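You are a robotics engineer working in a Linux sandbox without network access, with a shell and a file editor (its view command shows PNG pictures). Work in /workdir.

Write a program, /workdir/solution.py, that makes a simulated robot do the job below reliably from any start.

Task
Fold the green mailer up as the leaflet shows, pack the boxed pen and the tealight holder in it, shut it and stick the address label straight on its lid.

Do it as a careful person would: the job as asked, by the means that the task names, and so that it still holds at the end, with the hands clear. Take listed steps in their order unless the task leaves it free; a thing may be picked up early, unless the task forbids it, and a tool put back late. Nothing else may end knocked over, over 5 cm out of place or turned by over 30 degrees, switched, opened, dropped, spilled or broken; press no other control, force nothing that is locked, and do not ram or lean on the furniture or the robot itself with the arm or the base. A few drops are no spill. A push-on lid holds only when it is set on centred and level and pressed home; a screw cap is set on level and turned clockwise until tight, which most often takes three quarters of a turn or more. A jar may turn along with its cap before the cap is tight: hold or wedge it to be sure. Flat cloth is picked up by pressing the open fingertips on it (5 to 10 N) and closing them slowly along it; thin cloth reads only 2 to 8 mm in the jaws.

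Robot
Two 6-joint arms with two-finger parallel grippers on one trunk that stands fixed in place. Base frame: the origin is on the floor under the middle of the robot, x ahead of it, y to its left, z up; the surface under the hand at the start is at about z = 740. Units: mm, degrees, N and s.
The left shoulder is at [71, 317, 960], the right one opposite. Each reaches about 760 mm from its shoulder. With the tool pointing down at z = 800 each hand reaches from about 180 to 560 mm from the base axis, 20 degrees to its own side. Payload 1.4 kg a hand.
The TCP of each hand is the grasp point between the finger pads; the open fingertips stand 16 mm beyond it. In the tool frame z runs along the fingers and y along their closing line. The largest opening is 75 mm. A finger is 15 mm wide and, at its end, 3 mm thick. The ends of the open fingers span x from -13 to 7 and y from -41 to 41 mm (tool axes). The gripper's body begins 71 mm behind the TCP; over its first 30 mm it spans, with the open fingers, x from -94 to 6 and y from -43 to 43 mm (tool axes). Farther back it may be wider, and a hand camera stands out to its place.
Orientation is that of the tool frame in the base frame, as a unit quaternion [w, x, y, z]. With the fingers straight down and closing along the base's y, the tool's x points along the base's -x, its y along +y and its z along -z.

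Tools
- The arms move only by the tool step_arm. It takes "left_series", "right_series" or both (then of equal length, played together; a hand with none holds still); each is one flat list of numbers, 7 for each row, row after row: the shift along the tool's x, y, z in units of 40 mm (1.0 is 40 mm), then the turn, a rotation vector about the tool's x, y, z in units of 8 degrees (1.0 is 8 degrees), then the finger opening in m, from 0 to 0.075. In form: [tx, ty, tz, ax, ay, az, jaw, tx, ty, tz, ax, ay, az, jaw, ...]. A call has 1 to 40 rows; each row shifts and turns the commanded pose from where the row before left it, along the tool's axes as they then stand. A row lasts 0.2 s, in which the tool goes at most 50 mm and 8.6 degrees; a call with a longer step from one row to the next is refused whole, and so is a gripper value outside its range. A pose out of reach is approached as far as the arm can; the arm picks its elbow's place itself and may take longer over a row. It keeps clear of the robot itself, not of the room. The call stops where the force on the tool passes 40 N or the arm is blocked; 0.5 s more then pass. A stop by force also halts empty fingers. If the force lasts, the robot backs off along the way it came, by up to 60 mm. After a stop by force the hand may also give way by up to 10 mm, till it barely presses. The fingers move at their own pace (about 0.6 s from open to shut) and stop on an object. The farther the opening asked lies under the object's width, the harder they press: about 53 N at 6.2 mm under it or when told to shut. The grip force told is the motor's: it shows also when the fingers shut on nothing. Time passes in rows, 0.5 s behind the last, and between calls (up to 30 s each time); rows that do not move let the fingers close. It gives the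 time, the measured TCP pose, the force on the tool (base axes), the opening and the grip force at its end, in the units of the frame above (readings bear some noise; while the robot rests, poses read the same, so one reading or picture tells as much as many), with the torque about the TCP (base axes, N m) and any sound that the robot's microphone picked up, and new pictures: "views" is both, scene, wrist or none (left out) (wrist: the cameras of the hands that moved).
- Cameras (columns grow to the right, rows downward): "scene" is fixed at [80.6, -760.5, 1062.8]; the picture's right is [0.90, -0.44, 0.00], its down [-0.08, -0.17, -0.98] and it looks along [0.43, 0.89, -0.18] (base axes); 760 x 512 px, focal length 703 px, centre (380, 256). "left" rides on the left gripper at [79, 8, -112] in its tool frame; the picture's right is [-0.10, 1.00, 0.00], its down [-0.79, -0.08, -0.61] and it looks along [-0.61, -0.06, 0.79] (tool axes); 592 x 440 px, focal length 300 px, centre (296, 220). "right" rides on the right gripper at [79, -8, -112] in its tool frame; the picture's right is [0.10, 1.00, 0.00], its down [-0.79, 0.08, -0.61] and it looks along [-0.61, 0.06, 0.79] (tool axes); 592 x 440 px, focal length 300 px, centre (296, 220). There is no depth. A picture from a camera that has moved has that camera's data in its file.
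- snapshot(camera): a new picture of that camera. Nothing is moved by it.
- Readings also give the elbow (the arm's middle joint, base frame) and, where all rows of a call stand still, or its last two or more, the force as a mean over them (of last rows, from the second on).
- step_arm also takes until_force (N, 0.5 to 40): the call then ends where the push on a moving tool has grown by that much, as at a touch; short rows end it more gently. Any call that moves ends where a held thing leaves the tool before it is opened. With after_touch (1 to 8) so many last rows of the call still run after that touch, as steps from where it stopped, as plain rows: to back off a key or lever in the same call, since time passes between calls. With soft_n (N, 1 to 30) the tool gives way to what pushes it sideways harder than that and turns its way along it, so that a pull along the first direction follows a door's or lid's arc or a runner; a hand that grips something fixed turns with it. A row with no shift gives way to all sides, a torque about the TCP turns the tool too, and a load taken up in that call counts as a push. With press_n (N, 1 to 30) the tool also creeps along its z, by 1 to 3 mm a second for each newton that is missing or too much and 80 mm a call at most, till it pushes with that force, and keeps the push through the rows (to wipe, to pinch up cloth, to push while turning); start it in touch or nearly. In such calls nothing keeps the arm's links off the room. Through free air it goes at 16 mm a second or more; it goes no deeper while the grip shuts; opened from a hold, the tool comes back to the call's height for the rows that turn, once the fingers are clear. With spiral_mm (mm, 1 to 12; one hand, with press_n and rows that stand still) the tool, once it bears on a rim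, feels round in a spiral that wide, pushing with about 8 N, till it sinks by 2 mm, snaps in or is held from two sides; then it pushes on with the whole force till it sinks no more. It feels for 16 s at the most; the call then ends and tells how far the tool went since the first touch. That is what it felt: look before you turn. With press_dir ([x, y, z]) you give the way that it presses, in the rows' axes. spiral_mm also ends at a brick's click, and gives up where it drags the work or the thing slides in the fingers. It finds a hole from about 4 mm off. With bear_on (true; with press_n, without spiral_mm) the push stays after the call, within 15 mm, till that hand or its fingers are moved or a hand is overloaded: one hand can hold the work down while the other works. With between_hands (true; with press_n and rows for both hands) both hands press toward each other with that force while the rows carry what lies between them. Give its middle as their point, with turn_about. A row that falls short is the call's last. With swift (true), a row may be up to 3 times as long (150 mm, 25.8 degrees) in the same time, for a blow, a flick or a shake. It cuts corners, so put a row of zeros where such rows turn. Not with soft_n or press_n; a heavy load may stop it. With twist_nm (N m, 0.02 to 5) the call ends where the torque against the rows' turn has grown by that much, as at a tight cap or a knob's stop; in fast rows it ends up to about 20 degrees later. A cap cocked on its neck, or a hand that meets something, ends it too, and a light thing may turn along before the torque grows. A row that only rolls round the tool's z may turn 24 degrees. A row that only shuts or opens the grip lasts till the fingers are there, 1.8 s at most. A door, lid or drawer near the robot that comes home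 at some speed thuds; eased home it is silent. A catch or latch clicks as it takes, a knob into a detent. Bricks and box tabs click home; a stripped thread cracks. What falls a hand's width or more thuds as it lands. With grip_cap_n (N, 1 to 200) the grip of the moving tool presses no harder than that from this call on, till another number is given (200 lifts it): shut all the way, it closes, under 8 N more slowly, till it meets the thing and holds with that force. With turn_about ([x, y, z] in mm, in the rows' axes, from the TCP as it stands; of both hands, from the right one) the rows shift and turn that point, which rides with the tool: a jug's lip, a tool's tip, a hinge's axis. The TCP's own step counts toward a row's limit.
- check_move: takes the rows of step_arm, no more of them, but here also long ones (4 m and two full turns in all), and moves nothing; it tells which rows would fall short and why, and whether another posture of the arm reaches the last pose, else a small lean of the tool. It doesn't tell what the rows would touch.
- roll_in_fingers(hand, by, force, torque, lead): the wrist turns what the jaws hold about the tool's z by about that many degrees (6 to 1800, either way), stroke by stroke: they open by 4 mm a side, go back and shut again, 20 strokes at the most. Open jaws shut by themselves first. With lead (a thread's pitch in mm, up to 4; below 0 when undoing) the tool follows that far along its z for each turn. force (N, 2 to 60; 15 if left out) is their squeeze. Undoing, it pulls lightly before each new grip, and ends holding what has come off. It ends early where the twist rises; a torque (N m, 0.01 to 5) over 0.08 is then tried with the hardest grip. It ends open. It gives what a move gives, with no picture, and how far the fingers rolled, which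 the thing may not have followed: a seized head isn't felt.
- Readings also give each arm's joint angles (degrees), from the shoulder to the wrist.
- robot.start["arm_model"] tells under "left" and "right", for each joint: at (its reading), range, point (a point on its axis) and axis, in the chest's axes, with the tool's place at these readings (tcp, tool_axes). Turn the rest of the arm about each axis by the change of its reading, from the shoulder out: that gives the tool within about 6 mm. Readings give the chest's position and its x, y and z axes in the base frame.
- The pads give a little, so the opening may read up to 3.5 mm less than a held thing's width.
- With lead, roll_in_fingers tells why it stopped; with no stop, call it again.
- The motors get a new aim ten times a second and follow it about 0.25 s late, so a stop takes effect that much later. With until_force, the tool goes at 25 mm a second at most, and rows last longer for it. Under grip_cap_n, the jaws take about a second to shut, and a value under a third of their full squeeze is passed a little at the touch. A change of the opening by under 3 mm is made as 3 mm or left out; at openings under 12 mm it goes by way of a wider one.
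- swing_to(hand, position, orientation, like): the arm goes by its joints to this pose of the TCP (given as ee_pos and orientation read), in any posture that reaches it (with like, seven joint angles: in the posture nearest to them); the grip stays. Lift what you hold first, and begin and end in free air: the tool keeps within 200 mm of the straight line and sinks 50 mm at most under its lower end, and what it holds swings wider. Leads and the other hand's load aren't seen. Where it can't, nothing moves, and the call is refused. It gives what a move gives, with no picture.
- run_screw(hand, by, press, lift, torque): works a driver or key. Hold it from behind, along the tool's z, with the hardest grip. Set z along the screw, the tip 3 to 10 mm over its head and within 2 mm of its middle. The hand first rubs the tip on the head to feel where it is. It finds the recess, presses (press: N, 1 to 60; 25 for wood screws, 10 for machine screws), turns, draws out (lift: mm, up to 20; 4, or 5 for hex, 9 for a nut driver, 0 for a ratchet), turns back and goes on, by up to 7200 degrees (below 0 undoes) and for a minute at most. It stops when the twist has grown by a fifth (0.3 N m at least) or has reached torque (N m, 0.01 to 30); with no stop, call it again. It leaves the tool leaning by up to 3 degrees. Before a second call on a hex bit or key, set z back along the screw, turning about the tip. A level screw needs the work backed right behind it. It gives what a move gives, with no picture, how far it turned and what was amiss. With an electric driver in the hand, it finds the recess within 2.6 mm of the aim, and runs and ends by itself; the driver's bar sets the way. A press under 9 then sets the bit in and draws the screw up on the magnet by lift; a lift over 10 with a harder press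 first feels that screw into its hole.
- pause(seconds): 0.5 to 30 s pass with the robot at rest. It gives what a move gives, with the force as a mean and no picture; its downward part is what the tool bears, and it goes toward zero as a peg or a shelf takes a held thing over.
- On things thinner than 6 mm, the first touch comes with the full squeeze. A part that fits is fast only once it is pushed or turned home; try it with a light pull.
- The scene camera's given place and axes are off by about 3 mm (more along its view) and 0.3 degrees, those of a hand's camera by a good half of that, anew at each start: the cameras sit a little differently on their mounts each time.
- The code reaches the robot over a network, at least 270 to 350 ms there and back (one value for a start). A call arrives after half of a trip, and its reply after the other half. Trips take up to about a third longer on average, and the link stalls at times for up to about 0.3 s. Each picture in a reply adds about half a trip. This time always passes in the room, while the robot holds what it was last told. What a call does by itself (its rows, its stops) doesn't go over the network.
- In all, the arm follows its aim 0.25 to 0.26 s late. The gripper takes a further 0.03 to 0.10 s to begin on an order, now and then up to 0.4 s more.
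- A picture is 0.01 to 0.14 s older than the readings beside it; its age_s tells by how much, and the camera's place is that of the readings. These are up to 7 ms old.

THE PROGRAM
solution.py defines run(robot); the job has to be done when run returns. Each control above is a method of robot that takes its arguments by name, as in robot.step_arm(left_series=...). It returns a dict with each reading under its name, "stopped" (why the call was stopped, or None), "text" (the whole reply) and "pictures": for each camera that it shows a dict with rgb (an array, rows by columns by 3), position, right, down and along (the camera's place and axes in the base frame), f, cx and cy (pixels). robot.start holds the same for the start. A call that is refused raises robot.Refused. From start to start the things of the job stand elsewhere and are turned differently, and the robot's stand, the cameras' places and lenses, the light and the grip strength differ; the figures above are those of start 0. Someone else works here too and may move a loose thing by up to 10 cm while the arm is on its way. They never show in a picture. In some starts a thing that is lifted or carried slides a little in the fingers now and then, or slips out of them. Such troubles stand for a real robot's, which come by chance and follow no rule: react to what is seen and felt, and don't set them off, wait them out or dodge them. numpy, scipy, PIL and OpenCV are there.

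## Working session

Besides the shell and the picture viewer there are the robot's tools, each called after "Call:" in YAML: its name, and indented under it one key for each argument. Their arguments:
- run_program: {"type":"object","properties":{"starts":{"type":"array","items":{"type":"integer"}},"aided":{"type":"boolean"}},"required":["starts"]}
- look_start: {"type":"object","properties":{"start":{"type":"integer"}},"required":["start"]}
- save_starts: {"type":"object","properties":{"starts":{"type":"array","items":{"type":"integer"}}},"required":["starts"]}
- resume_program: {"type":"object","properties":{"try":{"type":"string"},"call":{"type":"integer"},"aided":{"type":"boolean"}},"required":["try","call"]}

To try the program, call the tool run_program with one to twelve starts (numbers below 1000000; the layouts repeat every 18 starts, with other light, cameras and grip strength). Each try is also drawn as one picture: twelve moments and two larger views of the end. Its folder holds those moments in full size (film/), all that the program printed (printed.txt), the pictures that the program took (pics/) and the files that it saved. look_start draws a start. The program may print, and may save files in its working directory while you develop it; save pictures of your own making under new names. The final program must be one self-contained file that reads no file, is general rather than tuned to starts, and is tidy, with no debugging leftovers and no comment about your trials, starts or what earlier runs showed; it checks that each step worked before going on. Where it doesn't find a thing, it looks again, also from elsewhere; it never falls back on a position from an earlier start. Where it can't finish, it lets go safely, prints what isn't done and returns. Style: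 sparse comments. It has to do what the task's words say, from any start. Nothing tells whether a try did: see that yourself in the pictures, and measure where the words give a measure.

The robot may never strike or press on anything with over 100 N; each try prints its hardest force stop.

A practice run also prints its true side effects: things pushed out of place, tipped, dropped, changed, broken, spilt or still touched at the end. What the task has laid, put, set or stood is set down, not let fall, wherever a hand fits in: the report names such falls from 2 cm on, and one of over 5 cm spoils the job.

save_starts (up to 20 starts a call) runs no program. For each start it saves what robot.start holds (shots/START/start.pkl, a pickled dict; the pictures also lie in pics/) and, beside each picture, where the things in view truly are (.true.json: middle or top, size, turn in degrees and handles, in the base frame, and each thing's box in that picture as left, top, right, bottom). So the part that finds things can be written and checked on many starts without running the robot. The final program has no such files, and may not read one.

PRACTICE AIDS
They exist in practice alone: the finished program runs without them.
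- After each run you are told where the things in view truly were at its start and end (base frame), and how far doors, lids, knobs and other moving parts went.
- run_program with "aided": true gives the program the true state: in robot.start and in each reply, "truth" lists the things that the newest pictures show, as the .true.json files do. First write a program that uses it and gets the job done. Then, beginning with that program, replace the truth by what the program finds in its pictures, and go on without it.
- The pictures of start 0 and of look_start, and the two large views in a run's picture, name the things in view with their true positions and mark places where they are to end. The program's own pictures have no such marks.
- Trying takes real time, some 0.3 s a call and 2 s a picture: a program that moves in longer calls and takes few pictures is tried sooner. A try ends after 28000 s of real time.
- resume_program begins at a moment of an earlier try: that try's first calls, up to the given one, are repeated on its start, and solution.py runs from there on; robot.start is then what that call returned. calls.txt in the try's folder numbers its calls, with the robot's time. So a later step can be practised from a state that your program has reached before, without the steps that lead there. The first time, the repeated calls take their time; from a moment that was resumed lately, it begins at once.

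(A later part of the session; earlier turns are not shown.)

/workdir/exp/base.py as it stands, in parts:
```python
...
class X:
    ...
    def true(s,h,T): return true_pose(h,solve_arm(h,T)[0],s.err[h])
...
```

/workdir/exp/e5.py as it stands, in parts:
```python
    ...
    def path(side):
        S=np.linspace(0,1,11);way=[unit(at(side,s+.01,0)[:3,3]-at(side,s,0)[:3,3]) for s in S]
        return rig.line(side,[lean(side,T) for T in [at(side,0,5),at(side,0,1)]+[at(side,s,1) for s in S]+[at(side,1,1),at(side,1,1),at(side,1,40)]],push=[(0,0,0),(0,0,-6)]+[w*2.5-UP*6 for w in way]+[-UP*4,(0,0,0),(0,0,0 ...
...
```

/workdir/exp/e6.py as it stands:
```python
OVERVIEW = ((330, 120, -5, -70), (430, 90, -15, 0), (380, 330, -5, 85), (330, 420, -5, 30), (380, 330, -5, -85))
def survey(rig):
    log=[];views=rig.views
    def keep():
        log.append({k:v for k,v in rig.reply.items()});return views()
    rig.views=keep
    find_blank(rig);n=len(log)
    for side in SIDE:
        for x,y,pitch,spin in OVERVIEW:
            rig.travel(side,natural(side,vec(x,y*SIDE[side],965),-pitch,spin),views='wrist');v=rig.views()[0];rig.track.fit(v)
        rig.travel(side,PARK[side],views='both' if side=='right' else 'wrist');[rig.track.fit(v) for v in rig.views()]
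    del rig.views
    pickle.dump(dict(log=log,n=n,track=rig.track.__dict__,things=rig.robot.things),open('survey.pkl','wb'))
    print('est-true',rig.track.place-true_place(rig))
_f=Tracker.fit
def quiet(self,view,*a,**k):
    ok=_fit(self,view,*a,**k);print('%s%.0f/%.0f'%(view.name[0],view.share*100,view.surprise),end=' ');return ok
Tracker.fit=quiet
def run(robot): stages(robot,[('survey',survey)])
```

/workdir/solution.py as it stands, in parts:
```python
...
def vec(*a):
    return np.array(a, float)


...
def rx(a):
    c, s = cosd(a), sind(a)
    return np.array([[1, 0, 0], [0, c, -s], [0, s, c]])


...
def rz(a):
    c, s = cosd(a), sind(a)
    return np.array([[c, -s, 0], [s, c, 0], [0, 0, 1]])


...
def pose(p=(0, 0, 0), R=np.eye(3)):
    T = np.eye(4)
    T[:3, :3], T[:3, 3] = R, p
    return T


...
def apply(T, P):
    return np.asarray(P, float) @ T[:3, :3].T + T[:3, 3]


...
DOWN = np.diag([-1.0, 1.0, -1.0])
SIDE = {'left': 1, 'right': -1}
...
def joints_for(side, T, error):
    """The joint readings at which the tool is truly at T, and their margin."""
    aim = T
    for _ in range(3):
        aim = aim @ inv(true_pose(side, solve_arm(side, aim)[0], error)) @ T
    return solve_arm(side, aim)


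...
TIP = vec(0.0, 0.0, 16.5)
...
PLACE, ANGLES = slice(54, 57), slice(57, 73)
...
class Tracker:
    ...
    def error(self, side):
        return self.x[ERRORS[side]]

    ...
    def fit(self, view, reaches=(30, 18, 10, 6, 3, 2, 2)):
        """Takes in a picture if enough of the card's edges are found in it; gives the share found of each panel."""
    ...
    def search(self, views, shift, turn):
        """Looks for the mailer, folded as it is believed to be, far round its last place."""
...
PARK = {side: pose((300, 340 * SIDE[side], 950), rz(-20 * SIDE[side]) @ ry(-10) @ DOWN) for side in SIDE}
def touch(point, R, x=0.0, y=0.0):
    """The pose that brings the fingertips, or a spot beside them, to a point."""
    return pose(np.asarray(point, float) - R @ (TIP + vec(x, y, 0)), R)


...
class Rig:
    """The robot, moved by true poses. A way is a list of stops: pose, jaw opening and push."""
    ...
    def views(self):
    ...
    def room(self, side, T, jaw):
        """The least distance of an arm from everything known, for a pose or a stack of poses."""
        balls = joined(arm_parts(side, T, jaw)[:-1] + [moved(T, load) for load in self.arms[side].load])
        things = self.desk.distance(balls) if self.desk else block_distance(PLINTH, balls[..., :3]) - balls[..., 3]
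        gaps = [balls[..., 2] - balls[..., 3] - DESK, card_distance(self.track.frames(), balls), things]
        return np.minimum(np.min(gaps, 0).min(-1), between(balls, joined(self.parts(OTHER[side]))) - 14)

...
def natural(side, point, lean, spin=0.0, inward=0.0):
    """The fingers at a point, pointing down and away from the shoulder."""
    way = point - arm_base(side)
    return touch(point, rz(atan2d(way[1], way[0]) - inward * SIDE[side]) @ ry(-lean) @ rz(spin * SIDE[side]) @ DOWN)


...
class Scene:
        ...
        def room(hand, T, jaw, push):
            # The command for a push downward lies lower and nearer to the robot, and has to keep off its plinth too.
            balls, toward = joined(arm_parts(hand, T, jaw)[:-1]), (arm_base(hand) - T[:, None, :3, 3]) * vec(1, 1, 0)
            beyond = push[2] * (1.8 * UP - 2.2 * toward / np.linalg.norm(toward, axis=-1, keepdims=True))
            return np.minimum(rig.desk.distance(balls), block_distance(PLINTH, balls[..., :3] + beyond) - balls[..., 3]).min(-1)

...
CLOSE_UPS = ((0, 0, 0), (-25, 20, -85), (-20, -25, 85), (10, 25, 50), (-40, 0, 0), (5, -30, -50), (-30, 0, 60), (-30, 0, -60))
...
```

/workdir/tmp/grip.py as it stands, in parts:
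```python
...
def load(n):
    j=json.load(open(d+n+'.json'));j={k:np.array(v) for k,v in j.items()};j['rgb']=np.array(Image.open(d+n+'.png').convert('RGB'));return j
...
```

Call:
run_program:
  starts: [3,0,13]
  aided: true

```text
start 3: the program ran to its end; ended at 277 s after 85 calls; force stops 1, the hardest at 42 N; side effects: ml box front is still touched; picture: runs/075_start3/film.png
truly, at the start (base frame, mm): green mailer middle [384.0, -3.0, 741.0], turned -75.0 degrees; boxed pen middle [456.0, 402.0, 758.0], turned -58.0 degrees; green mailer inside top [387.0, -2.0, 743.0], turned -75.0 degrees; tealight holder middle [388.0, 339.0, 759.0], turned -60.0 degrees; address label middle [360.0, -433.0, 815.0], turned -111.0 degrees; green mailer right front ear middle [326.0, -144.0, 741.0], turned to -0.0 degrees (shut 90.0, open 0.0); green mailer front wall middle [294.0, -27.0, 741.0], turned to 0.0 degrees (shut 90.0, open 0.0); green mailer right outer wall middle [418.0, -131.0, 741.0], turned to -0.0 degrees (shut 90.0, open 0.0); green mailer left inner wall middle [330.0, 198.0, 741.0], turned to 0.0 degrees (shut 90.0, open 0.0); green mailer left wall top middle [339.0, 162.0, 741.0], turned to 0.0 degrees (shut 90.0, open 0.0); green mailer right wall top middle [428.0, -168.0, 741.0], turned to 0.0 degrees (shut 90.0, open 0.0); green mailer left outer wall middle [349.0, 126.0, 741.0], turned to -0.0 degrees (shut 90.0, open 0.0); green mailer right inner wall middle [437.0, -204.0, 741.0], turned to 0.0 degrees (shut 90.0, open 0.0); green mailer left back ear middle [441.0, 138.0, 741.0], turned to 0.0 degrees (shut 90.0, open 0.0); green mailer left front ear middle [263.0, 91.0, 741.0], turned to -0.0 degrees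 (shut 90.0, open 0.0); green mailer right back ear middle [504.0, -96.0, 741.0], turned to 0.0 degrees (shut 90.0, open 0.0)
truly, at the end (base frame, mm): green mailer middle [400.0, -17.0, 741.0], turned -92.0 degrees; boxed pen middle [456.0, 402.0, 758.0], turned -58.0 degrees; tealight holder middle [388.0, 339.0, 759.0], turned -60.0 degrees; address label middle [360.0, -433.0, 815.0], turned -111.0 degrees; green mailer front wall middle [367.0, -15.0, 764.0], turned to 138.6 degrees (shut 90.0, open 0.0); green mailer left front ear middle [368.0, 106.0, 767.0], turned to -9.7 degrees (shut 90.0, open 0.0); green mailer right wall top middle [393.0, -187.0, 742.0], turned to 0.1 degrees (shut 90.0, open 0.0); green mailer right inner wall middle [392.0, -224.0, 742.0], turned to -0.1 degrees (shut 90.0, open 0.0); green mailer right front ear middle [358.0, -136.0, 767.0], turned to -10.0 degrees (shut 90.0, open 0.0); green mailer right outer wall middle [395.0, -149.0, 742.0], turned to 0.0 degrees (shut 90.0, open 0.0); green mailer left outer wall middle [406.0, 116.0, 742.0], turned to 0.0 degrees (shut 90.0, open 0.0); green mailer back wall middle [474.0, -20.0, 773.0], turned to 64.1 degrees (shut 90.0, open 0.0); green mailer right back ear middle [470.0, -141.0, 771.0], turned to -3.3 degrees (shut 90.0, open 0.0); green mailer left back ear middle [481.0, 101.0, 770.0], turned to -6.0 degrees (shut 90.0, open 0.0); green mailer left wall top middle [407.0, 154.0, 742.0], turned to 0.2 degrees (shut 90.0, open 0.0); green mailer right lid wing middle [510.0, -134.0, 855.0], turned to 0.0 degrees (shut 90.0, open 0.0)
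truly, parts that move: green mailer right front ear turns from 90 (shut) to 0 (open) degrees: -0 at the start, -10.4 to 41.1 on the way, -10 at the end; green mailer front wall turns from 90 (shut) to 0 (open) degrees: 0 at the start, 0 to 138.6 on the way, 138.6 at the end; green mailer right outer wall turns from 90 (shut) to 0 (open) degrees: -0 at the start, -0 to 0.9 on the way, 0 at the end; green mailer left inner wall turns from 90 (shut) to 0 (open) degrees: 0 at the start, 0 to 0 on the way, -0 at the end; green mailer left wall top turns from 90 (shut) to 0 (open) degrees: 0 at the start, 0 to 0.5 on the way, 0.2 at the end; green mailer right wall top turns from 90 (shut) to 0 (open) degrees: 0 at the start, 0 to 0.3 on the way, 0.1 at the end; green mailer left outer wall turns from 90 (shut) to 0 (open) degrees: -0 at the start, -0.1 to 1.1 on the way, 0 at the end; green mailer right inner wall turns from 90 (shut) to 0 (open) degrees: 0 at the start, -0.1 to 0 on the way, -0.1 at the end
ERROR in raise the front wall @85 Failed('stopped in row 9 (left hand): the force on the tool passed its limit at 42 N (the readings are from after the stop); the commanded pose is now the measured one') raise_front:1409 move:1072 play:928
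calls 27 60

start 0: the program ran to its end; ended at 208 s after 61 calls; force stops 0; side effects: none; picture: runs/075_start0/film.png
truly, at the start (base frame, mm): green mailer middle [391.0, 113.0, 741.0], turned -75.0 degrees; boxed pen middle [478.0, 519.0, 758.0], turned 28.0 degrees; green mailer inside top [395.0, 114.0, 743.0], turned -75.0 degrees; tealight holder middle [536.0, 447.0, 759.0], turned 26.0 degrees; address label middle [386.0, -282.0, 815.0], turned -76.0 degrees; green mailer right front ear middle [334.0, -28.0, 741.0], turned to -0.0 degrees (shut 90.0, open 0.0); green mailer front wall middle [301.0, 88.0, 741.0], turned to -0.0 degrees (shut 90.0, open 0.0); green mailer right outer wall middle [426.0, -16.0, 741.0], turned to -0.0 degrees (shut 90.0, open 0.0); green mailer right wall top middle [436.0, -52.0, 741.0], turned to 0.0 degrees (shut 90.0, open 0.0); green mailer right inner wall middle [446.0, -88.0, 741.0], turned to 0.0 degrees (shut 90.0, open 0.0); green mailer left front ear middle [270.0, 206.0, 741.0], turned to -0.0 degrees (shut 90.0, open 0.0); green mailer right back ear middle [512.0, 20.0, 741.0], turned to 0.0 degrees (shut 90.0, open 0.0); green mailer back wall middle [482.0, 137.0, 741.0], turned to -0.0 degrees (shut 90.0, open 0.0); green mailer left outer wall middle [356.0, 241.0, 741.0], turned to -0.0 degrees (shut 90.0, open 0.0); green mailer left wall top middle [346.0, 278.0, 741.0], turned to 0.0 degrees (shut 90.0, open 0.0); label feeder middle [425.0, -272.0, 777.0], turned -76.0 degrees
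truly, at the end (base frame, mm): green mailer middle [568.0, -21.0, 741.0], turned -61.0 degrees; boxed pen middle [478.0, 519.0, 758.0], turned 28.0 degrees; green mailer inside top [572.0, -19.0, 743.0], turned -61.0 degrees; tealight holder middle [536.0, 447.0, 759.0], turned 26.0 degrees; address label middle [386.0, -282.0, 815.0], turned -76.0 degrees; green mailer left back ear middle [576.0, 121.0, 771.0], turned to -8.0 degrees (shut 90.0, open 0.0); green mailer left lid wing middle [612.0, 131.0, 857.0], turned to -8.5 degrees (shut 90.0, open 0.0); green mailer left wall top middle [486.0, 129.0, 742.0], turned to 1.1 degrees (shut 90.0, open 0.0); green mailer left inner wall middle [468.0, 161.0, 744.0], turned to 1.1 degrees (shut 90.0, open 0.0); green mailer left outer wall middle [504.0, 95.0, 742.0], turned to 0.4 degrees (shut 90.0, open 0.0); green mailer lid middle [663.0, 30.0, 858.0], turned to -0.3 degrees (shut 90.0, open 0.0); green mailer back wall middle [632.0, 13.0, 774.0], turned to 67.6 degrees (shut 90.0, open 0.0); green mailer left front ear middle [429.0, 41.0, 742.0], turned to 1.3 degrees (shut 90.0, open 0.0); green mailer tuck flap middle [692.0, 47.0, 940.0], turned to -0.0 degrees (shut 90.0, open 0.0); label feeder middle [425.0, -272.0, 777.0], turned -76.0 degrees; green mailer front wall middle [486.0, -66.0, 742.0], turned to 0.4 degrees (shut 90.0, open 0.0)
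truly, parts that move: green mailer right front ear turns from 90 (shut) to 0 (open) degrees: -0 at the start, -0 to -0 on the way, 0 at the end; green mailer front wall turns from 90 (shut) to 0 (open) degrees: -0 at the start, -0 to 0.5 on the way, 0.4 at the end; green mailer right outer wall turns from 90 (shut) to 0 (open) degrees: -0 at the start, -0 to 0.1 on the way, 0 at the end; green mailer right wall top turns from 90 (shut) to 0 (open) degrees: 0 at the start, 0 to 0.3 on the way, 0.3 at the end; green mailer right inner wall turns from 90 (shut) to 0 (open) degrees: 0 at the start, 0 to 0 on the way, -0 at the end; green mailer left front ear turns from 90 (shut) to 0 (open) degrees: -0 at the start, -0 to 1.9 on the way, 1.3 at the end; green mailer right back ear turns from 90 (shut) to 0 (open) degrees: 0 at the start, 0 to 0.1 on the way, 0.1 at the end; green mailer back wall turns from 90 (shut) to 0 (open) degrees: -0 at the start, -0 to 141.2 on the way, 67.6 at the end
ERROR in raise the front wall @61 Failed('the right arm does not reach there') raise_front:1402 take_ear:1342 approach:1210 travel:1063 travel:1014
calls 25 61

start 13: the program ran to its end; ended at 12 s after 4 calls; force stops 0; side effects: none; picture: runs/075_start13/film.png
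truly, at the start (base frame, mm): green mailer middle [320.0, -145.0, 741.0], turned -64.0 degrees; boxed pen middle [499.0, 196.0, 758.0], turned -114.0 degrees; green mailer inside top [324.0, -144.0, 743.0], turned -64.0 degrees; tealight holder middle [409.0, 217.0, 759.0], turned -116.0 degrees; address label middle [266.0, -524.0, 815.0], turned -70.0 degrees; green mailer right front ear middle [290.0, -295.0, 741.0], turned to -0.0 degrees (shut 90.0, open 0.0); green mailer right outer wall middle [378.0, -265.0, 741.0], turned to -0.0 degrees (shut 90.0, open 0.0); green mailer left back ear middle [350.0, 4.0, 741.0], turned to 0.0 degrees (shut 90.0, open 0.0); green mailer front wall middle [236.0, -186.0, 741.0], turned to 0.0 degrees (shut 90.0, open 0.0); green mailer right wall top middle [395.0, -299.0, 741.0], turned to 0.0 degrees (shut 90.0, open 0.0); green mailer left inner wall middle [229.0, 42.0, 741.0], turned to 0.0 degrees (shut 90.0, open 0.0); green mailer left wall top middle [245.0, 8.0, 741.0], turned to 0.0 degrees (shut 90.0, open 0.0); green mailer left lid wing middle [438.0, 37.0, 741.0], turned to 0.0 degrees (shut 90.0, open 0.0); green mailer left outer wall middle [262.0, -26.0, 741.0], turned to -0.0 degrees (shut 90.0, open 0.0); green mailer right inner wall middle [411.0, -333.0, 741.0], turned to 0.0 degrees (shut 90.0, open 0.0); green mailer right back ear middle [456.0, -214.0, 741.0], turned to 0.0 degrees (shut 90.0, open 0.0)
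truly, at the end (base frame, mm): green mailer middle [320.0, -145.0, 741.0], turned -64.0 degrees; boxed pen middle [499.0, 196.0, 758.0], turned -114.0 degrees; green mailer inside top [324.0, -144.0, 743.0], turned -64.0 degrees; tealight holder middle [409.0, 217.0, 759.0], turned -116.0 degrees; address label middle [266.0, -524.0, 815.0], turned -70.0 degrees; green mailer left outer wall middle [262.0, -26.0, 741.0], turned to -0.0 degrees (shut 90.0, open 0.0); green mailer left wall top middle [245.0, 8.0, 741.0], turned to 0.0 degrees (shut 90.0, open 0.0); green mailer left back ear middle [350.0, 4.0, 741.0], turned to 0.0 degrees (shut 90.0, open 0.0); green mailer left inner wall middle [229.0, 42.0, 741.0], turned to 0.0 degrees (shut 90.0, open 0.0); green mailer left front ear middle [184.0, -77.0, 741.0], turned to -0.0 degrees (shut 90.0, open 0.0); green mailer back wall middle [404.0, -104.0, 741.0], turned to -0.0 degrees (shut 90.0, open 0.0); green mailer front wall middle [236.0, -186.0, 741.0], turned to 0.0 degrees (shut 90.0, open 0.0); green mailer left lid wing middle [438.0, 37.0, 741.0], turned to 0.0 degrees (shut 90.0, open 0.0); green mailer right front ear middle [290.0, -295.0, 741.0], turned to -0.0 degrees (shut 90.0, open 0.0); green mailer lid middle [487.0, -64.0, 741.0], turned to -0.0 degrees (shut 90.0, open 0.0); green mailer right wall top middle [395.0, -299.0, 741.0], turned to 0.0 degrees (shut 90.0, open 0.0)
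truly, parts that move: green mailer right front ear turns from 90 (shut) to 0 (open) degrees: -0 at the start, -0 to -0 on the way, -0 at the end; green mailer right outer wall turns from 90 (shut) to 0 (open) degrees: -0 at the start, -0 to -0 on the way, -0 at the end; green mailer left back ear turns from 90 (shut) to 0 (open) degrees: 0 at the start, 0 to 0 on the way, 0 at the end; green mailer front wall turns from 90 (shut) to 0 (open) degrees: 0 at the start, 0 to 0 on the way, 0 at the end; green mailer right wall top turns from 90 (shut) to 0 (open) degrees: 0 at the start, 0 to 0 on the way, 0 at the end; green mailer left inner wall turns from 90 (shut) to 0 (open) degrees: 0 at the start, 0 to 0 on the way, 0 at the end; green mailer left wall top turns from 90 (shut) to 0 (open) degrees: 0 at the start, 0 to 0 on the way, 0 at the end; green mailer left lid wing turns from 90 (shut) to 0 (open) degrees: 0 at the start, 0 to 0 on the way, 0 at the end
ERROR in find the things @4 Failed('the blank was not found') survey:1195
calls
```

```bash
cd /workdir && cat runs/075_start3/trace.txt | cut -c1-150; echo; cat runs/075_start0/trace.txt | cut -c1-150; cat runs/075_start13/trace.txt; cat runs/075_start13/calls.txt | cut -c1-100
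```

```text
gauge [ 6.1 -2.7  0. ]
desk /workdir/tmp/desks/3901,-57,-753.pkl edge 186.0 place [390.1  -5.7 -75.3]
== find the things done: call 27 t 106
   plan plan_wall:1331 left 0.4 360,-26,-70
   plan plan_wall:1335 left 0.8 394,-80,-65
   plan plan_wall:1331 right 0.9 346,-13,-112
   plan plan_wall:1335 right 1.1 440,53,-120
28 drag:1240 L e -1,-1,-1 F 0,1,0 g0 dM 0,0,0 
   see drag:1241 0.2s err [-0.1 -0.3 -0.4]
29 drag:1240 R e -1,-1,-1 F 0,1,1 g0 dM 0,0,0 
   see drag:1241 0.1s err [-0.3  0.4 -0.3]
30 drag:1244 L e -2,-1,0 F -1,0,12 g0 R e -1,-1,0 F 1,-1,10 g0 dM 0,0,0 
31 drag:1244 L e 0,10,1 F 1,6,2 g0 R e -2,6,1 F -3,5,2 g0 dM -18,-14,3 
32 drag:1244 L e 0,1,1 F 0,0,-3 g0 R e -2,1,2 F -1,0,-1 g0 dM -18,-14,3 
   see drag:1246 0.2s err [-0.1 -1.1  0. ]
33 drag:1240 L e 0,1,1 F 0,-1,1 g0 dM 0,1,0 
   see drag:1241 0.1s err [ 0.3 -0.7  0.1]
34 drag:1240 R e -2,0,1 F 0,-1,0 g0 dM 0,1,0 
   see drag:1241 0.1s err [-0.2 -0.7  0.1]
35 drag:1244 L e -2,-1,1 F -1,0,11 g0 R e -2,0,1 F 1,2,7 g0 dM 0,1,0 
36 drag:1244 L e -2,12,1 F 1,4,3 g0 R e -2,6,0 F 0,2,5 g0 dM -2,0,1 
37 drag:1244 L e 0,2,1 F 3,4,-3 g0 R e -1,1,2 F -1,-3,-2 g0 dM -2,0,1 
   see drag:1246 0.2s err [ 0.7 -1.1 -0.5]
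38 approach:1210 R e 1,-1,1 F 1,-3,0 g0 dM -1,1,0 
   see approach:1211 0.1s err [ 0.2 -0.5 -0.4]
39 take_ear:1343 R e 0,-2,-3 F 1,0,12 g0 dM 0,1,0 
40 approach:1210 L e -1,0,0 F -1,-2,1 g50 dM 0,1,0 
   see approach:1211 0.2s err [ 0.4 -0.5 -0.4]
41 take_ear:1350 L e 2,-4,2 F -6,-3,1 g50 dM 0,1,0 
42 take_ear:1351 L e 11,-4,-8 F -7,-6,0 g50 dM 0,1,0 
43 take_ear:1352 L e 0,1,0 F 3,3,0 g50 dM 0,1,0 
   see take_ear:1353 0.2s err [ 0.4 -0.5 -0.4]
44 approach:1210 L e 0,1,-1 F 1,2,-1 g50 dM 0,0,0 
   see approach:1211 0.2s err [ 0.4 -0.4 -0.4]
45 take_ear:1350 L e 2,-4,0 F -8,-2,1 g50 dM 0,0,0 
46 take_ear:1351 L e -6,-4,-8 F -6,-3,0 g50 dM 0,0,0 Lbe=39
47 take_ear:1352 L e 1,0,1 F 2,4,0 g50 dM 0,0,0 Lbe=14
   see take_ear:1353 0.2s err [ 0.4 -0.4 -0.4]
48 approach:1210 L e 0,0,0 F 0,-1,2 g30 dM 0,0,0 
   see approach:1211 0.2s err [ 0.4 -0.7 -0.3]
49 take_ear:1356 L e 0,0,0 F -1,1,0 g30 dM 0,1,0 
50 take_ear:1358 L e -1,1,0 F 0,1,0 g30 dM 0,1,0 
51 take_ear:1359 L e -1,-2,2 F -3,-4,2 g30 dM 0,1,0 Lbe=40
52 take_ear:1360 L e -1,-2,1 F 0,1,1 g2 dM 0,1,0 
53 take_ear:1363 R e -1,1,0 F 1,-2,-4 g0 dM 0,1,0 
54 park:1026 R e 1,0,2 F 3,5,1 g0 dM 0,1,0 
55 turn_wall:1371 L e -2,-11,-3 F 0,4,1 g2 dM 0,-32,3 tilt 1 Lbe=27 back=56
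56 turn_wall:1371 L e -2,-9,-5 F -3,0,9 g2 dM -22,-16,-8 tilt 1 Lbe=7 back=89
57 turn_wall:1371 L e 7,-14,-3 F -3,2,12 g2 dM -19,-31,-4 Lbe=-37 Lw=-26 back=144
58 raise_back:1389 L e -2,-1,-2 F -1,-2,-3 g2 dM 9,-2,5 Lbe=-4 Lw=-10 back=78
   plan plan_wall:1331 left 2.2 493,-93,-85
   plan plan_wall:1335 left 6.1 386,-27,-100
   plan plan_wall:1331 right 1.2 466,-53,-78
   plan plan_wall:1335 right 2.9 380,-14,-85
59 carry:1380 L e -1,-2,-3 F -1,-2,0 g2 dM 78,22,-7 
60 let_go:960 L e -1,1,-1 F 1,-4,0 g30 dM 6,-5,6 back=69
   see raise_back:1394 0.2s err [ 1.5  0.2 -0.4] Lw=-0/-10
== raise the back wall done: call 60 t 213
61 approach:1210 L e 2,1,2 F 0,0,-1 g0 dM -1,0,0 
   see approach:1211 0.2s err [ 0.5 -1.4 -0.5]
62 take_ear:1343 L e -4,-1,-3 F -6,-3,16 g0 dM 0,1,0 
63 approach:1210 R e -1,1,1 F -1,-4,2 g50 dM 0,1,0 Rbe=-3
   see approach:1211 0.2s err [ 1.  -1.2 -0.5]
64 take_ear:1350 R e -2,-2,0 F 5,-6,4 g50 dM -1,1,0 
65 take_ear:1351 R e 6,-2,-7 F 4,6,0 g50 dM -1,1,0 Rfe=41
66 take_ear:1352 R e 0,-1,0 F -2,-4,1 g50 dM -1,1,0 Rfe=16
   see take_ear:1353 0.2s err [ 1.2 -1.7 -0.5]
67 approach:1210 R e 0,2,2 F 1,1,-2 g30 dM -1,2,1 
   see approach:1211 0.2s err [ 1.2 -2.3 -0.6]
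68 take_ear:1356 R e -1,1,0 F 0,0,1 g30 dM -1,2,1 
69 settle:969 R e -1,-2,-2 F 0,-1,0 g30 dM -1,2,1 
70 settle:969 R e -1,-1,-2 F 1,-1,-1 g30 dM -1,2,1 
71 settle:969 R e 0,0,-1 F -1,-2,1 g30 dM -1,2,1 
72 take_ear:1358 R e 1,1,3 F 2,1,-2 g30 dM -1,2,1 
73 take_ear:1359 R e -1,0,0 F 1,0,1 g30 dM -1,2,1 Rfe=39
74 take_ear:1360 R e 1,1,1 F -1,-2,1 g2 dM -1,1,1 
75 take_ear:1363 L e 1,0,0 F -1,1,-2 g0 dM -1,1,1 
76 park:1026 L e 0,-1,0 F 0,1,1 g0 dM -1,1,1 
77 turn_wall:1371 R e 4,10,-1 F -1,0,3 g2 dM -35,24,-4 Rfe=19 front=55 back=67
78 turn_wall:1371 R e 1,7,-1 F 1,2,0 g2 dM -13,13,-6 tilt 1 Rfe=0 front=87
79 turn_wall:1371 R e 0,7,-2 F 1,-1,7 g2 dM 3,9,-8 Rfe=-6 front=127 back=64
   see raise_front:1404 0.2s err [ 1.8 -1.4 -0.2] Rfe=-13/-6
82 approach:1210 L e 1,0,1 F 0,0,0 g0 dM -2,1,0 
   see approach:1211 0.2s err [ 1.7 -2.3 -0.2]
83 raise_front:1407 L e -4,-3,-3 F -1,-5,12 g0 dM -2,1,0 front=130
84 let_go:960 R e -1,1,0 F 0,-2,0 g35 dM -2,1,-1 Rfe=-4 front=137 Lfe=-3
  ! 85 stopped in row 9 (left hand): the force on the tool passed its limit at 42 N (the readings are from after the stop); the commanded FL [-0.7, 1.
85 raise_front:1409 L e 0,0,0 F -1,-1,4 g0 dM 2,-3,-1 Rfe=-10 Lfe=-10
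ERROR in raise the front wall @85 Failed('stopped in row 9 (left hand): the force on the tool passed its limit at 42 N (the readings are from after th

gauge [-4.  -2.6  0. ]
desk /workdir/tmp/desks/3870,1104,-745.pkl edge 276.0 place [387.  110.4 -74.5]
== find the things done: call 25 t 98
   plan plan_wall:1331 left 2.9 380,46,-68
   plan plan_wall:1335 left 1.3 534,33,-42
   plan plan_wall:1331 right 4.5 360,106,-102
   plan plan_wall:1335 right 1.4 487,107,-140
26 drag:1240 L e -1,-2,-2 F 1,3,0 g0 dM 0,0,-1 
   see drag:1241 0.2s err [-0.3  0.   0.5]
27 drag:1240 R e -1,-1,-1 F 1,-1,1 g0 dM 0,0,0 
   see drag:1241 0.2s err [-0.2 -0.2  0.5]
28 drag:1244 L e -1,-1,-1 F -1,-4,8 g0 R e 0,-1,0 F 0,0,7 g0 dM 0,0,0 
29 drag:1244 L e -3,4,0 F -1,4,5 g0 R e -6,6,0 F -2,-2,5 g0 dM -2,-47,6 
30 drag:1244 L e 0,1,0 F 0,-1,-2 g0 R e -1,0,0 F 1,2,-2 g0 dM -2,-49,6 
   see drag:1246 0.2s err [-0.3  0.1  0.6]
31 drag:1240 L e 1,1,0 F 0,-1,2 g0 dM 0,0,-1 
   see drag:1241 0.1s err [-0.5  0.7  0.5]
32 drag:1240 R e 0,-1,1 F 0,-2,0 g0 dM 0,-1,-1 
   see drag:1241 0.1s err [-0.6  0.6  0.6]
33 drag:1244 L e -1,-1,-1 F 1,1,7 g0 R e 1,-1,-1 F 0,0,7 g0 dM 1,-1,-1 
34 drag:1244 L e -6,4,0 F -3,1,4 g0 R e -4,6,0 F -2,6,4 g0 dM 0,-6,0 
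35 drag:1244 L e 0,1,0 F 0,0,-3 g0 R e -1,0,-1 F -1,3,-2 g0 dM 0,-7,0 
   see drag:1246 0.2s err [ 0.3 -0.5  0.4]
36 approach:1210 R e 2,0,1 F 1,-6,1 g0 dM 0,1,0 
   see approach:1211 0.1s err [-0.1  0.7  0.4]
37 take_ear:1343 R e 1,-2,-3 F 3,8,15 g0 dM 0,-1,0 
38 approach:1210 L e -1,1,1 F -2,-2,1 g50 dM 0,-1,0 
   see approach:1211 0.2s err [-0.2  0.6  0.4]
39 take_ear:1350 L e 3,-3,0 F -1,5,-1 g51 dM 0,-1,0 
40 take_ear:1351 L e 11,-4,-7 F -3,-3,-1 g50 dM 0,-1,0 Lbe=5
41 take_ear:1352 L e -1,2,1 F 2,2,-2 g50 dM 0,-1,0 
   see take_ear:1353 0.2s err [0.  0.9 0.4]
42 approach:1210 L e 0,1,1 F 0,0,0 g50 dM 0,-1,0 
   see approach:1211 0.2s err [-0.1  0.9  0.4]
43 take_ear:1350 L e 3,-3,-1 F -9,-5,3 g51 dM 0,-1,0 
44 take_ear:1351 L e -2,-3,-7 F -4,-2,0 g51 dM 0,-1,0 Lbe=47
45 take_ear:1352 L e 1,1,0 F 3,2,-2 g50 dM 0,-1,0 Lbe=20
   see take_ear:1353 0.2s err [0.  1.1 0.4]
46 approach:1210 L e 1,0,0 F 1,-3,1 g30 dM 0,-1,0 
   see approach:1211 0.2s err [-0.   0.7  0.5]
47 take_ear:1356 L e 0,1,0 F -1,3,0 g30 dM 0,-1,-1 
48 settle:969 L e 1,1,-1 F -1,10,-2 g30 dM 0,-1,-1 
49 settle:969 L e 0,1,-1 F -1,3,-1 g30 dM 0,-1,-1 
50 settle:969 L e 0,0,-1 F 0,4,0 g30 dM 0,-1,-1 
51 take_ear:1358 L e -2,-3,0 F -1,0,1 g30 dM 0,-1,-1 
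52 take_ear:1359 L e -1,-3,1 F -3,-6,2 g30 dM 0,-1,-1 Lbe=39
53 take_ear:1360 L e -1,-3,1 F 0,-1,2 g2 dM 0,-1,-1 
54 take_ear:1363 R e 0,0,0 F -1,11,-2 g0 dM 0,-1,-1 
55 park:1026 R e 2,3,4 F 1,3,2 g0 dM 0,-1,-1 
56 turn_wall:1371 L e 1,-21,-5 F 0,2,2 g2 dM 55,-25,12 back=53 Lbe=26
57 turn_wall:1371 L e -2,-18,-6 F -2,-3,6 g2 dM 3,-24,-5 tilt 1 back=87 Lbe=7
58 turn_wall:1371 L e 5,-17,-7 F -5,-2,17 g2 dM -3,-43,-8 back=141 Lbe=-33 Lw=-25
59 raise_back:1389 L e -3,-1,-4 F -2,-2,3 g2 dM 17,0,8 tilt 6 Lfe=1 back=77 Lo=2 Lt=1 Lbe=-5 Lw=-6
   plan plan_wall:1331 left 2.5 534,-13,-78
   plan plan_wall:1335 left 2.5 380,140,-75
   plan plan_wall:1331 right 3.1 447,120,-68
   plan plan_wall:1335 right 26.2 380,120,-72
60 carry:1380 L e -3,-1,-3 F -6,-8,0 g2 dM 31,-57,-20 tilt 4 back=75 Lbe=-14 Lw=-9
61 let_go:960 L e -1,0,-1 F 2,1,-2 g30 dM 30,-11,16 back=67 Lo=0 Lbe=-8
   see raise_back:1394 0.2s err [ 0.6  2.  -0.1] Lw=-0/-8
== raise the back wall done: call 61 t 208
ERROR in raise the front wall @61 Failed('the right arm does not reach there') raise_front:1402 take_ear:1342 approach:1210 travel:1063 travel:1014
ERROR in find the things @4 Failed('the blank was not found') survey:1195
1 3.2 s step_arm
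2 5.9 s step_arm
3 9.5 s step_arm
4 12.1 s step_arm
```

```bash
cd /workdir && grep -n "def flatten" -A14 exp/e2.py old/src9/*.py | cut -c1-260; grep -n "force on the tool" runs/075_start3/trace.txt; ls runs/075_start3/film; tail -3 runs/075_start3/calls.txt; grep -n -i "flat" runs/04[23]*/printed.txt | cut -c1-250 | head
```

```text
exp/e2.py:86:def flatten(rig):
exp/e2.py-87-    cheat(rig);w=Hand(rig,'left');a0=rig.track.angle('front')
exp/e2.py-88-    at=lambda a,gap=3:w.at(apply(folded('front',front=a),(30,-HALF_V-57,1.3-gap)),-90,20,-15)
exp/e2.py-89-    w.travel(at(a0,35),jaw=0);step(w,[at(a0,8),at(a0),at(a0+3)],'on',push=[(0,0,0),(0,1,-4),(0,3,-13)],speed=8)
exp/e2.py-90-    T=rig.aim('right');rig.move('right',[T,T,T@pose((0,0,-70))],jaw=[15,35,35],push=(0,0,0));tell(w,'let go')
exp/e2.py-91-    for a,F in ((145,(0,3,-16)),(160,(0,2,-19)),(170,(0,1,-22)),(176,(0,0,-25))): step(w,[at(a)],'a=%d'%a,push=F,speed=8)
exp/e2.py-92-    snap(rig,'scene')
exp/e2.py-93-    step(w,[at(160),at(140),at(120),at(104),shifted(at(95,20),UP*40)],'off',push=[(0,1,-12),(0,2,-8),(0,2,-3),(0,0,0),(0,0,0)]);cheat(rig)
exp/e2.py-94-def take(rig,side,panel,G,away=55,jaw=30,**folds):
exp/e2.py-95-    w=Hand(rig,side);T=put(w,folded(panel,**folds)@G)
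exp/e2.py-96-    w.travel(T@pose((0,0,-away)),jaw=jaw);step(w,[T],'in',speed=10);step(w,[T,T],'shut',jaw=0)
exp/e2.py-97-GH=grip(86,100,41,1)
exp/e2.py-98-def held(rig,side,a,lift=0,tilt=0,place=None):
exp/e2.py-99-    return put(Hand(rig,side,None if place is None else mailer_frame(place)),pose((0,0,lift),ry(tilt))@folded('back',back=a)@GH)
exp/e2.py-100-def hold(rig,side):
87:  ! 85 stopped in row 9 (left hand): the force on the tool passed its limit at 42 N (the readings are from after the stop); the commanded FL [-0.7, 1.5, 4.3] FR [-0.8, 1.0, 0.7] stops so far: 1, the hardest at 42 N
89:ERROR in raise the front wall @85 Failed('stopped in row 9 (left hand): the force on the tool passed its limit at 42 N (the readings are from after the stop); the commanded pose is now the measured one') raise_front:1409 move:1072 play:928
00_0s.png
01_27s.png
02_51s.png
03_81s.png
04_102s.png
05_127s.png
06_139s.png
07_159s.png
08_183s.png
09_218s.png
10_237s.png
11_277s.png
83 271.3 s step_arm
84 274.4 s step_arm
85 277.3 s step_arm
runs/042_start3/printed.txt:13:== flatten done: call 67 t 188
```

View /workdir/runs/075_start3/film.png

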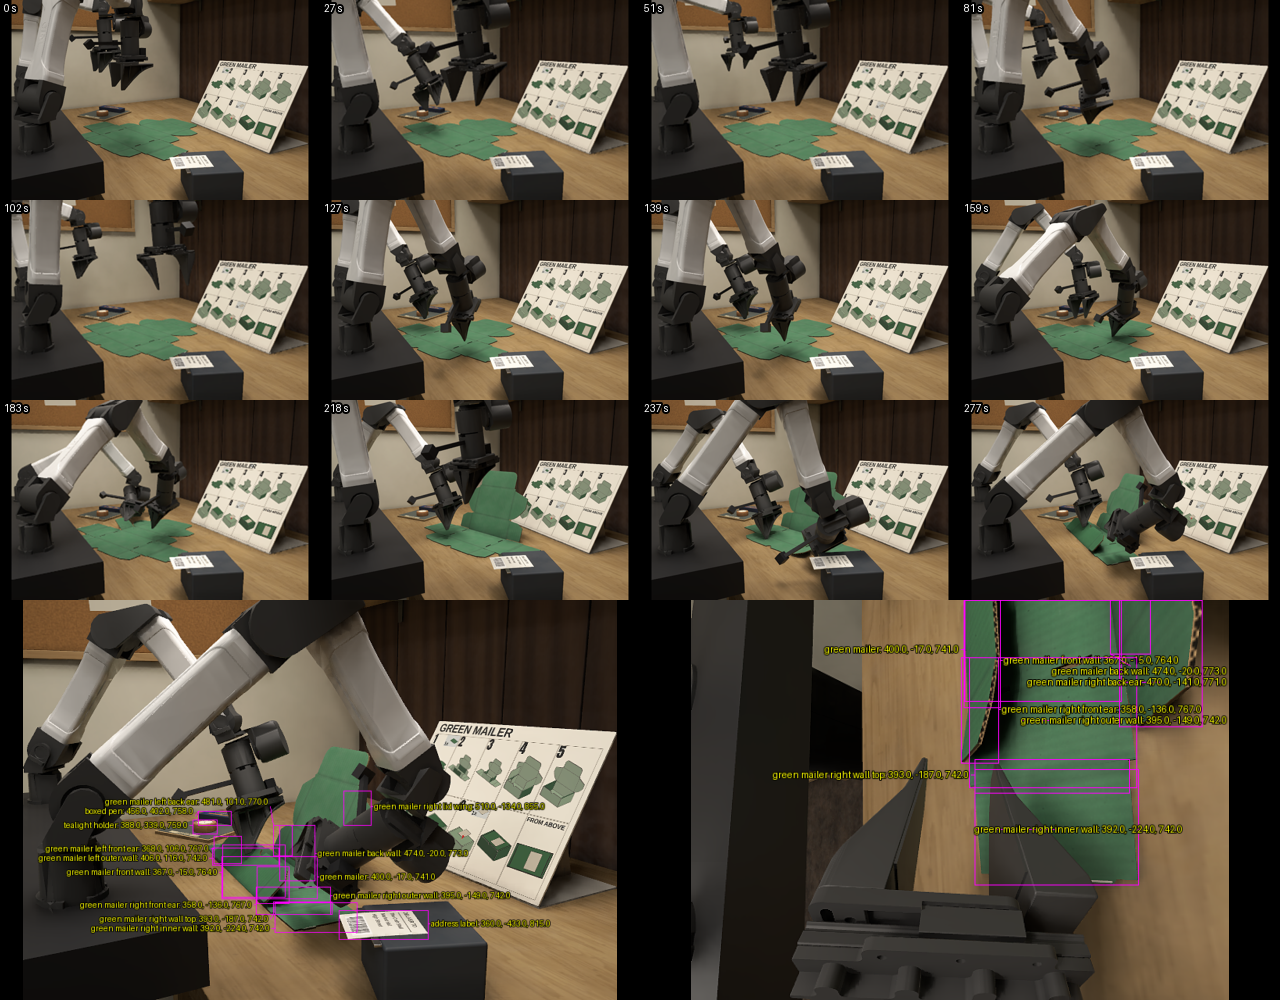

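```bash
cd /workdir && sed -n 1,13p runs/042_start3/printed.txt | cut -c1-200; cat > tmp/s13.py <<'E'
import sys,pickle;sys.path.insert(0,'/workdir')
from solution import *
class R:pass
for s in map(int,sys.argv[1:]):
    r=R();r.start=pickle.load(open('/workdir/shots/%d/start.pkl'%s,'rb'));rig=Rig(r);track,views=rig.track,rig.views()
    import json;j=json.load(open('/workdir/shots/%d/pics/000_scene.true.json'%s));j=j if isinstance(j,list) else j.get('things');m=[t for t in j if t['name']=='green mailer'][0]
    track.x[PLACE] = 390, 0, -80
    track.search([view for view in views if view.name == 'scene'], 240, 100);a=track.place-vec(*m['centre'][:2],m['yaw'])
    f=[(v.name[0],track.fit(v),round(v.share,2)) for v in views];o=[]
    rig.tool=lambda side:PARK[side]
    for side in SIDE:
        for pitch, roll, spin in CLOSE_UPS:
            T = natural(side, apply(track.M, (-30 * SIDE[side], 20, 0)), -pitch)
            T = touch(apply(T, TIP), T[:3, :3] @ DOWN @ rx(roll) @ rz(spin) @ DOWN) @ pose((0, 0, -115))
            o.append('%d/%d'%(joints_for(side, T, track.error(side))[1],rig.room(side, T, 75)))
    print(s,a,track.place-vec(*m['centre'][:2],m['yaw']),*f,*o)
E
python3 tmp/s13.py $(seq 0 17); grep -n "CLOSE\|def survey" -A3 exp/e6.py old/src9/*.py | cut -c1-220 | head -40
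```

```text
resume 160.8_[2 off 0.3
56 a=60 e=20 err 5,9,-1 F 1,2,2 gap 2 dM -13,12,-14 Rfe=19 front=54 Lbe=-13 Rbe=-6 back=70
57 a=92 e=-3 err 3,6,-1 F -1,-1,4 gap 2 dM -28,17,-25 Rfe=-1 front=87
58 a=130 e=-12 err 2,6,-2 F -1,0,7 gap 2 dM -31,19,-34 Rfe=-7 front=127
== front done: call 58 t 170
60 on err -7,-6,-8 F 0,-3,9 gap 0 dM 0,0,-1 front=129
61 let go err -8,-6,-13 F -1,-2,6 gap 0 dM 0,-1,-1 Rfe=0 front=134
62 a=145 err -8,-13,-7 F -5,-8,16 gap 0 dM 0,-1,-1 Rfe=-4 front=139 Lfe=-4
63 a=160 err -7,-18,2 F -6,-8,25 gap 0 dM 0,-1,-1 Rfe=-14 front=144 Lfe=-13
64 a=170 err -7,-23,5 F -5,-5,29 gap 0 dM 0,-1,-1 Rfe=-24 front=148 Lfe=-24
65 a=176 err -7,-24,8 F -8,-7,34 gap 0 dM 0,-1,-1 Rfe=-32 front=151 Lfe=-32
67 off err 0,-1,0 F 1,2,0 gap 0 dM 17,-3,-4 Rfe=-21 front=88 Lfe=-21 back=68
== flatten done: call 67 t 188
0 [5. 4. 0.] [ 1.5 -2.5  0.3] ('s', True, np.float64(0.78)) ('r', True, np.float64(0.78)) ('l', True, np.float64(0.89)) 27/112 48/63 53/78 4/83 21/12 11/79 32/61 32/78 -124/112 48/75 29/29 -225/82 59/82 -177/-6 62/78 63/78
1 [ 0.  -1.   1.5] [1.2 3.7 0.3] ('s', True, np.float64(0.88)) ('r', True, np.float64(0.77)) ('l', True, np.float64(0.83)) 14/95 57/-3 45/78 -19/12 31/-5 -4/79 43/44 42/18 32/107 39/75 49/-8 12/82 12/-10 18/43 23/13 23/44
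2 [10.   4.   0.5] [ 2.3 -1.1  0.6] ('s', True, np.float64(0.83)) ('r', True, np.float64(0.79)) ('l', True, np.float64(0.81)) 8/112 57/75 50/78 -70/83 37/82 -26/79 49/78 49/78 -273/112 13/75 -20/-2 -375/83 59/82 -323/65 37/78 37/78
3 [9. 3. 0.] [ 6.2  0.5 -0.3] ('s', True, np.float64(0.81)) ('r', True, np.float64(0.83)) ('l', True, np.float64(0.85)) 12/112 56/42 47/78 -35/83 33/39 -10/79 45/64 45/78 7/112 55/75 46/62 -64/83 37/53 -22/79 49/78 49/75
4 [  0.  -15.    0.5] [-1.9 -6.5 -0.1] ('s', True, np.float64(0.89)) ('r', True, np.float64(0.77)) ('l', True, np.float64(0.83)) 34/112 38/-3 48/78 14/69 11/-10 19/79 22/44 22/22 10/95 55/75 49/-8 -57/83 37/19 -16/-1 48/39 48/45
5 [ 5.   1.  -0.5] [ 2.7  1.5 -0.3] ('s', True, np.float64(0.87)) ('r', True, np.float64(0.89)) ('l', True, np.float64(0.85)) 20/112 51/19 48/78 -3/83 24/7 4/79 36/49 36/65 -85/112 54/75 38/45 -189/83 53/82 -138/26 60/78 65/78
6 [ 6.  22.  -0.5] [ 0.2  4.  -0.1] ('s', True, np.float64(0.73)) ('r', True, np.float64(0.88)) ('l', True, np.float64(0.85)) -95/98 52/35 34/78 -196/2 54/68 -150/79 63/73 62/78 24/112 51/75 53/78 -1/83 24/28 9/79 36/78 36/74
7 [ 0.   3.  -0.5] [ 1.8  0.6 -0. ] ('s', True, np.float64(0.91)) ('r', True, np.float64(0.87)) ('l', True, np.float64(0.87)) -59/112 53/43 45/78 -161/27 49/69 -116/79 61/76 61/78 15/112 54/75 48/78 -17/83 31/49 -4/79 43/78 43/78
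8 [ 3.  -7.   0.5] [ 4.2 -3.2  0.3] ('s', True, np.float64(0.9)) ('r', True, np.float64(0.77)) ('l', True, np.float64(0.81)) 27/112 47/-3 55/78 4/71 20/-7 13/79 31/44 31/33 12/112 57/75 47/12 -34/83 34/23 -8/39 45/60 46/51
9 [ 6.  7. -1.] [ 4.  -0.7 -0.6] ('s', True, np.float64(0.83)) ('r', True, np.float64(0.84)) ('l', True, np.float64(0.82)) -46/112 52/75 43/78 -146/83 47/82 -105/79 60/78 60/78 16/112 57/75 51/75 -39/83 33/52 -5/79 45/78 45/78
10 [-5.   0.   0.5] [-3.9  1.  -0.2] ('s', True, np.float64(0.78)) ('r', True, np.float64(0.81)) ('l', True, np.float64(0.87)) 17/87 54/-3 46/78 -11/22 28/-10 0/79 40/44 39/7 35/109 38/75 51/-8 16/83 12/-10 20/43 23/15 23/44
11 [ 3. -1. -1.] [ 4.2 -3.2 -0.2] ('s', True, np.float64(0.66)) ('r', True, np.float64(0.87)) ('l', True, np.float64(0.78)) -150/61 44/29 23/78 -250/-33 62/75 -205/79 63/73 61/78 22/112 51/75 50/78 -1/82 24/28 5/79 35/78 36/78
12 [ 2.  -9.  -0.5] [ 4.3 -7.3 -0.5] ('s', True, np.float64(0.82)) ('r', True, np.float64(0.82)) ('l', True, np.float64(0.85)) -2/112 55/27 45/78 -96/39 41/47 -53/79 53/62 53/77 18/112 55/75 50/71 -16/83 30/38 0/79 41/78 41/71
13 [10.  16.   0.5] [3.  0.2 0. ] ('s', True, np.float64(0.7)) ('r', True, np.float64(0.8)) ('l', True, np.float64(0.85)) -23/11 52/-3 49/78 -125/-46 44/21 -81/79 56/44 56/26 33/112 37/75 48/21 14/82 11/-10 18/73 21/39 22/44
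14 [ 3.  21.   0.5] [2.4 5.5 0.4] ('s', True, np.float64(0.84)) ('r', True, np.float64(0.78)) ('l', True, np.float64(0.91)) -54/112 51/61 40/78 -155/65 49/73 -110/79 62/78 61/78 -6/112 55/75 45/78 -104/83 41/82 -54/79 54/78 53/78
15 [ 6.  31.  -0.5] [ 0.5  3.6 -0.3] ('s', True, np.float64(0.96)) ('r', True, np.float64(0.85)) ('l', True, np.float64(0.86)) 9/112 58/75 47/78 -57/83 36/57 -15/79 48/78 48/78 4/112 54/76 49/41 -90/83 39/53 -43/24 51/78 51/68
16 [ 5. 10. -1.] [ 5.1  1.6 -0. ] ('s', True, np.float64(0.86)) ('r', True, np.float64(0.76)) ('l', False, np.float64(0.14)) 33/112 35/-3 46/78 15/81 9/-10 19/79 19/44 19/22 -35/46 54/75 45/-8 -138/83 46/35 -91/-44 58/43 58/48
17 [ 6.  24.  -0.5] [ 2.   6.1 -0.1] ('s', True, np.float64(0.89)) ('r', True, np.float64(0.85)) ('l', True, np.float64(0.8)) -1/112 54/75 47/78 -100/83 42/82 -57/79 53/78 54/78 -70/112 51/76 41/56 -174/83 50/82 -125/78 63/78 61/78
exp/e6.py:2:def survey(rig):
exp/e6.py-3-    log=[];views=rig.views
exp/e6.py-4-    def keep():
exp/e6.py-5-        log.append({k:v for k,v in rig.reply.items()});return views()
--
old/src9/36_things.py:46:                plan = cv2.morphologyEx(plan, cv2.MORPH_CLOSE, np.ones((2 * int(7 / step) + 1,) * 2))
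old/src9/36_things.py-47-            for yaw in [0.0] if self.round else yaws:
old/src9/36_things.py-48-                score = cv2.filter2D(plan, -1, self.template(yaw, step), borderType=cv2.BORDER_CONSTANT)
old/src9/36_things.py-49-                if score.max() > best:
```

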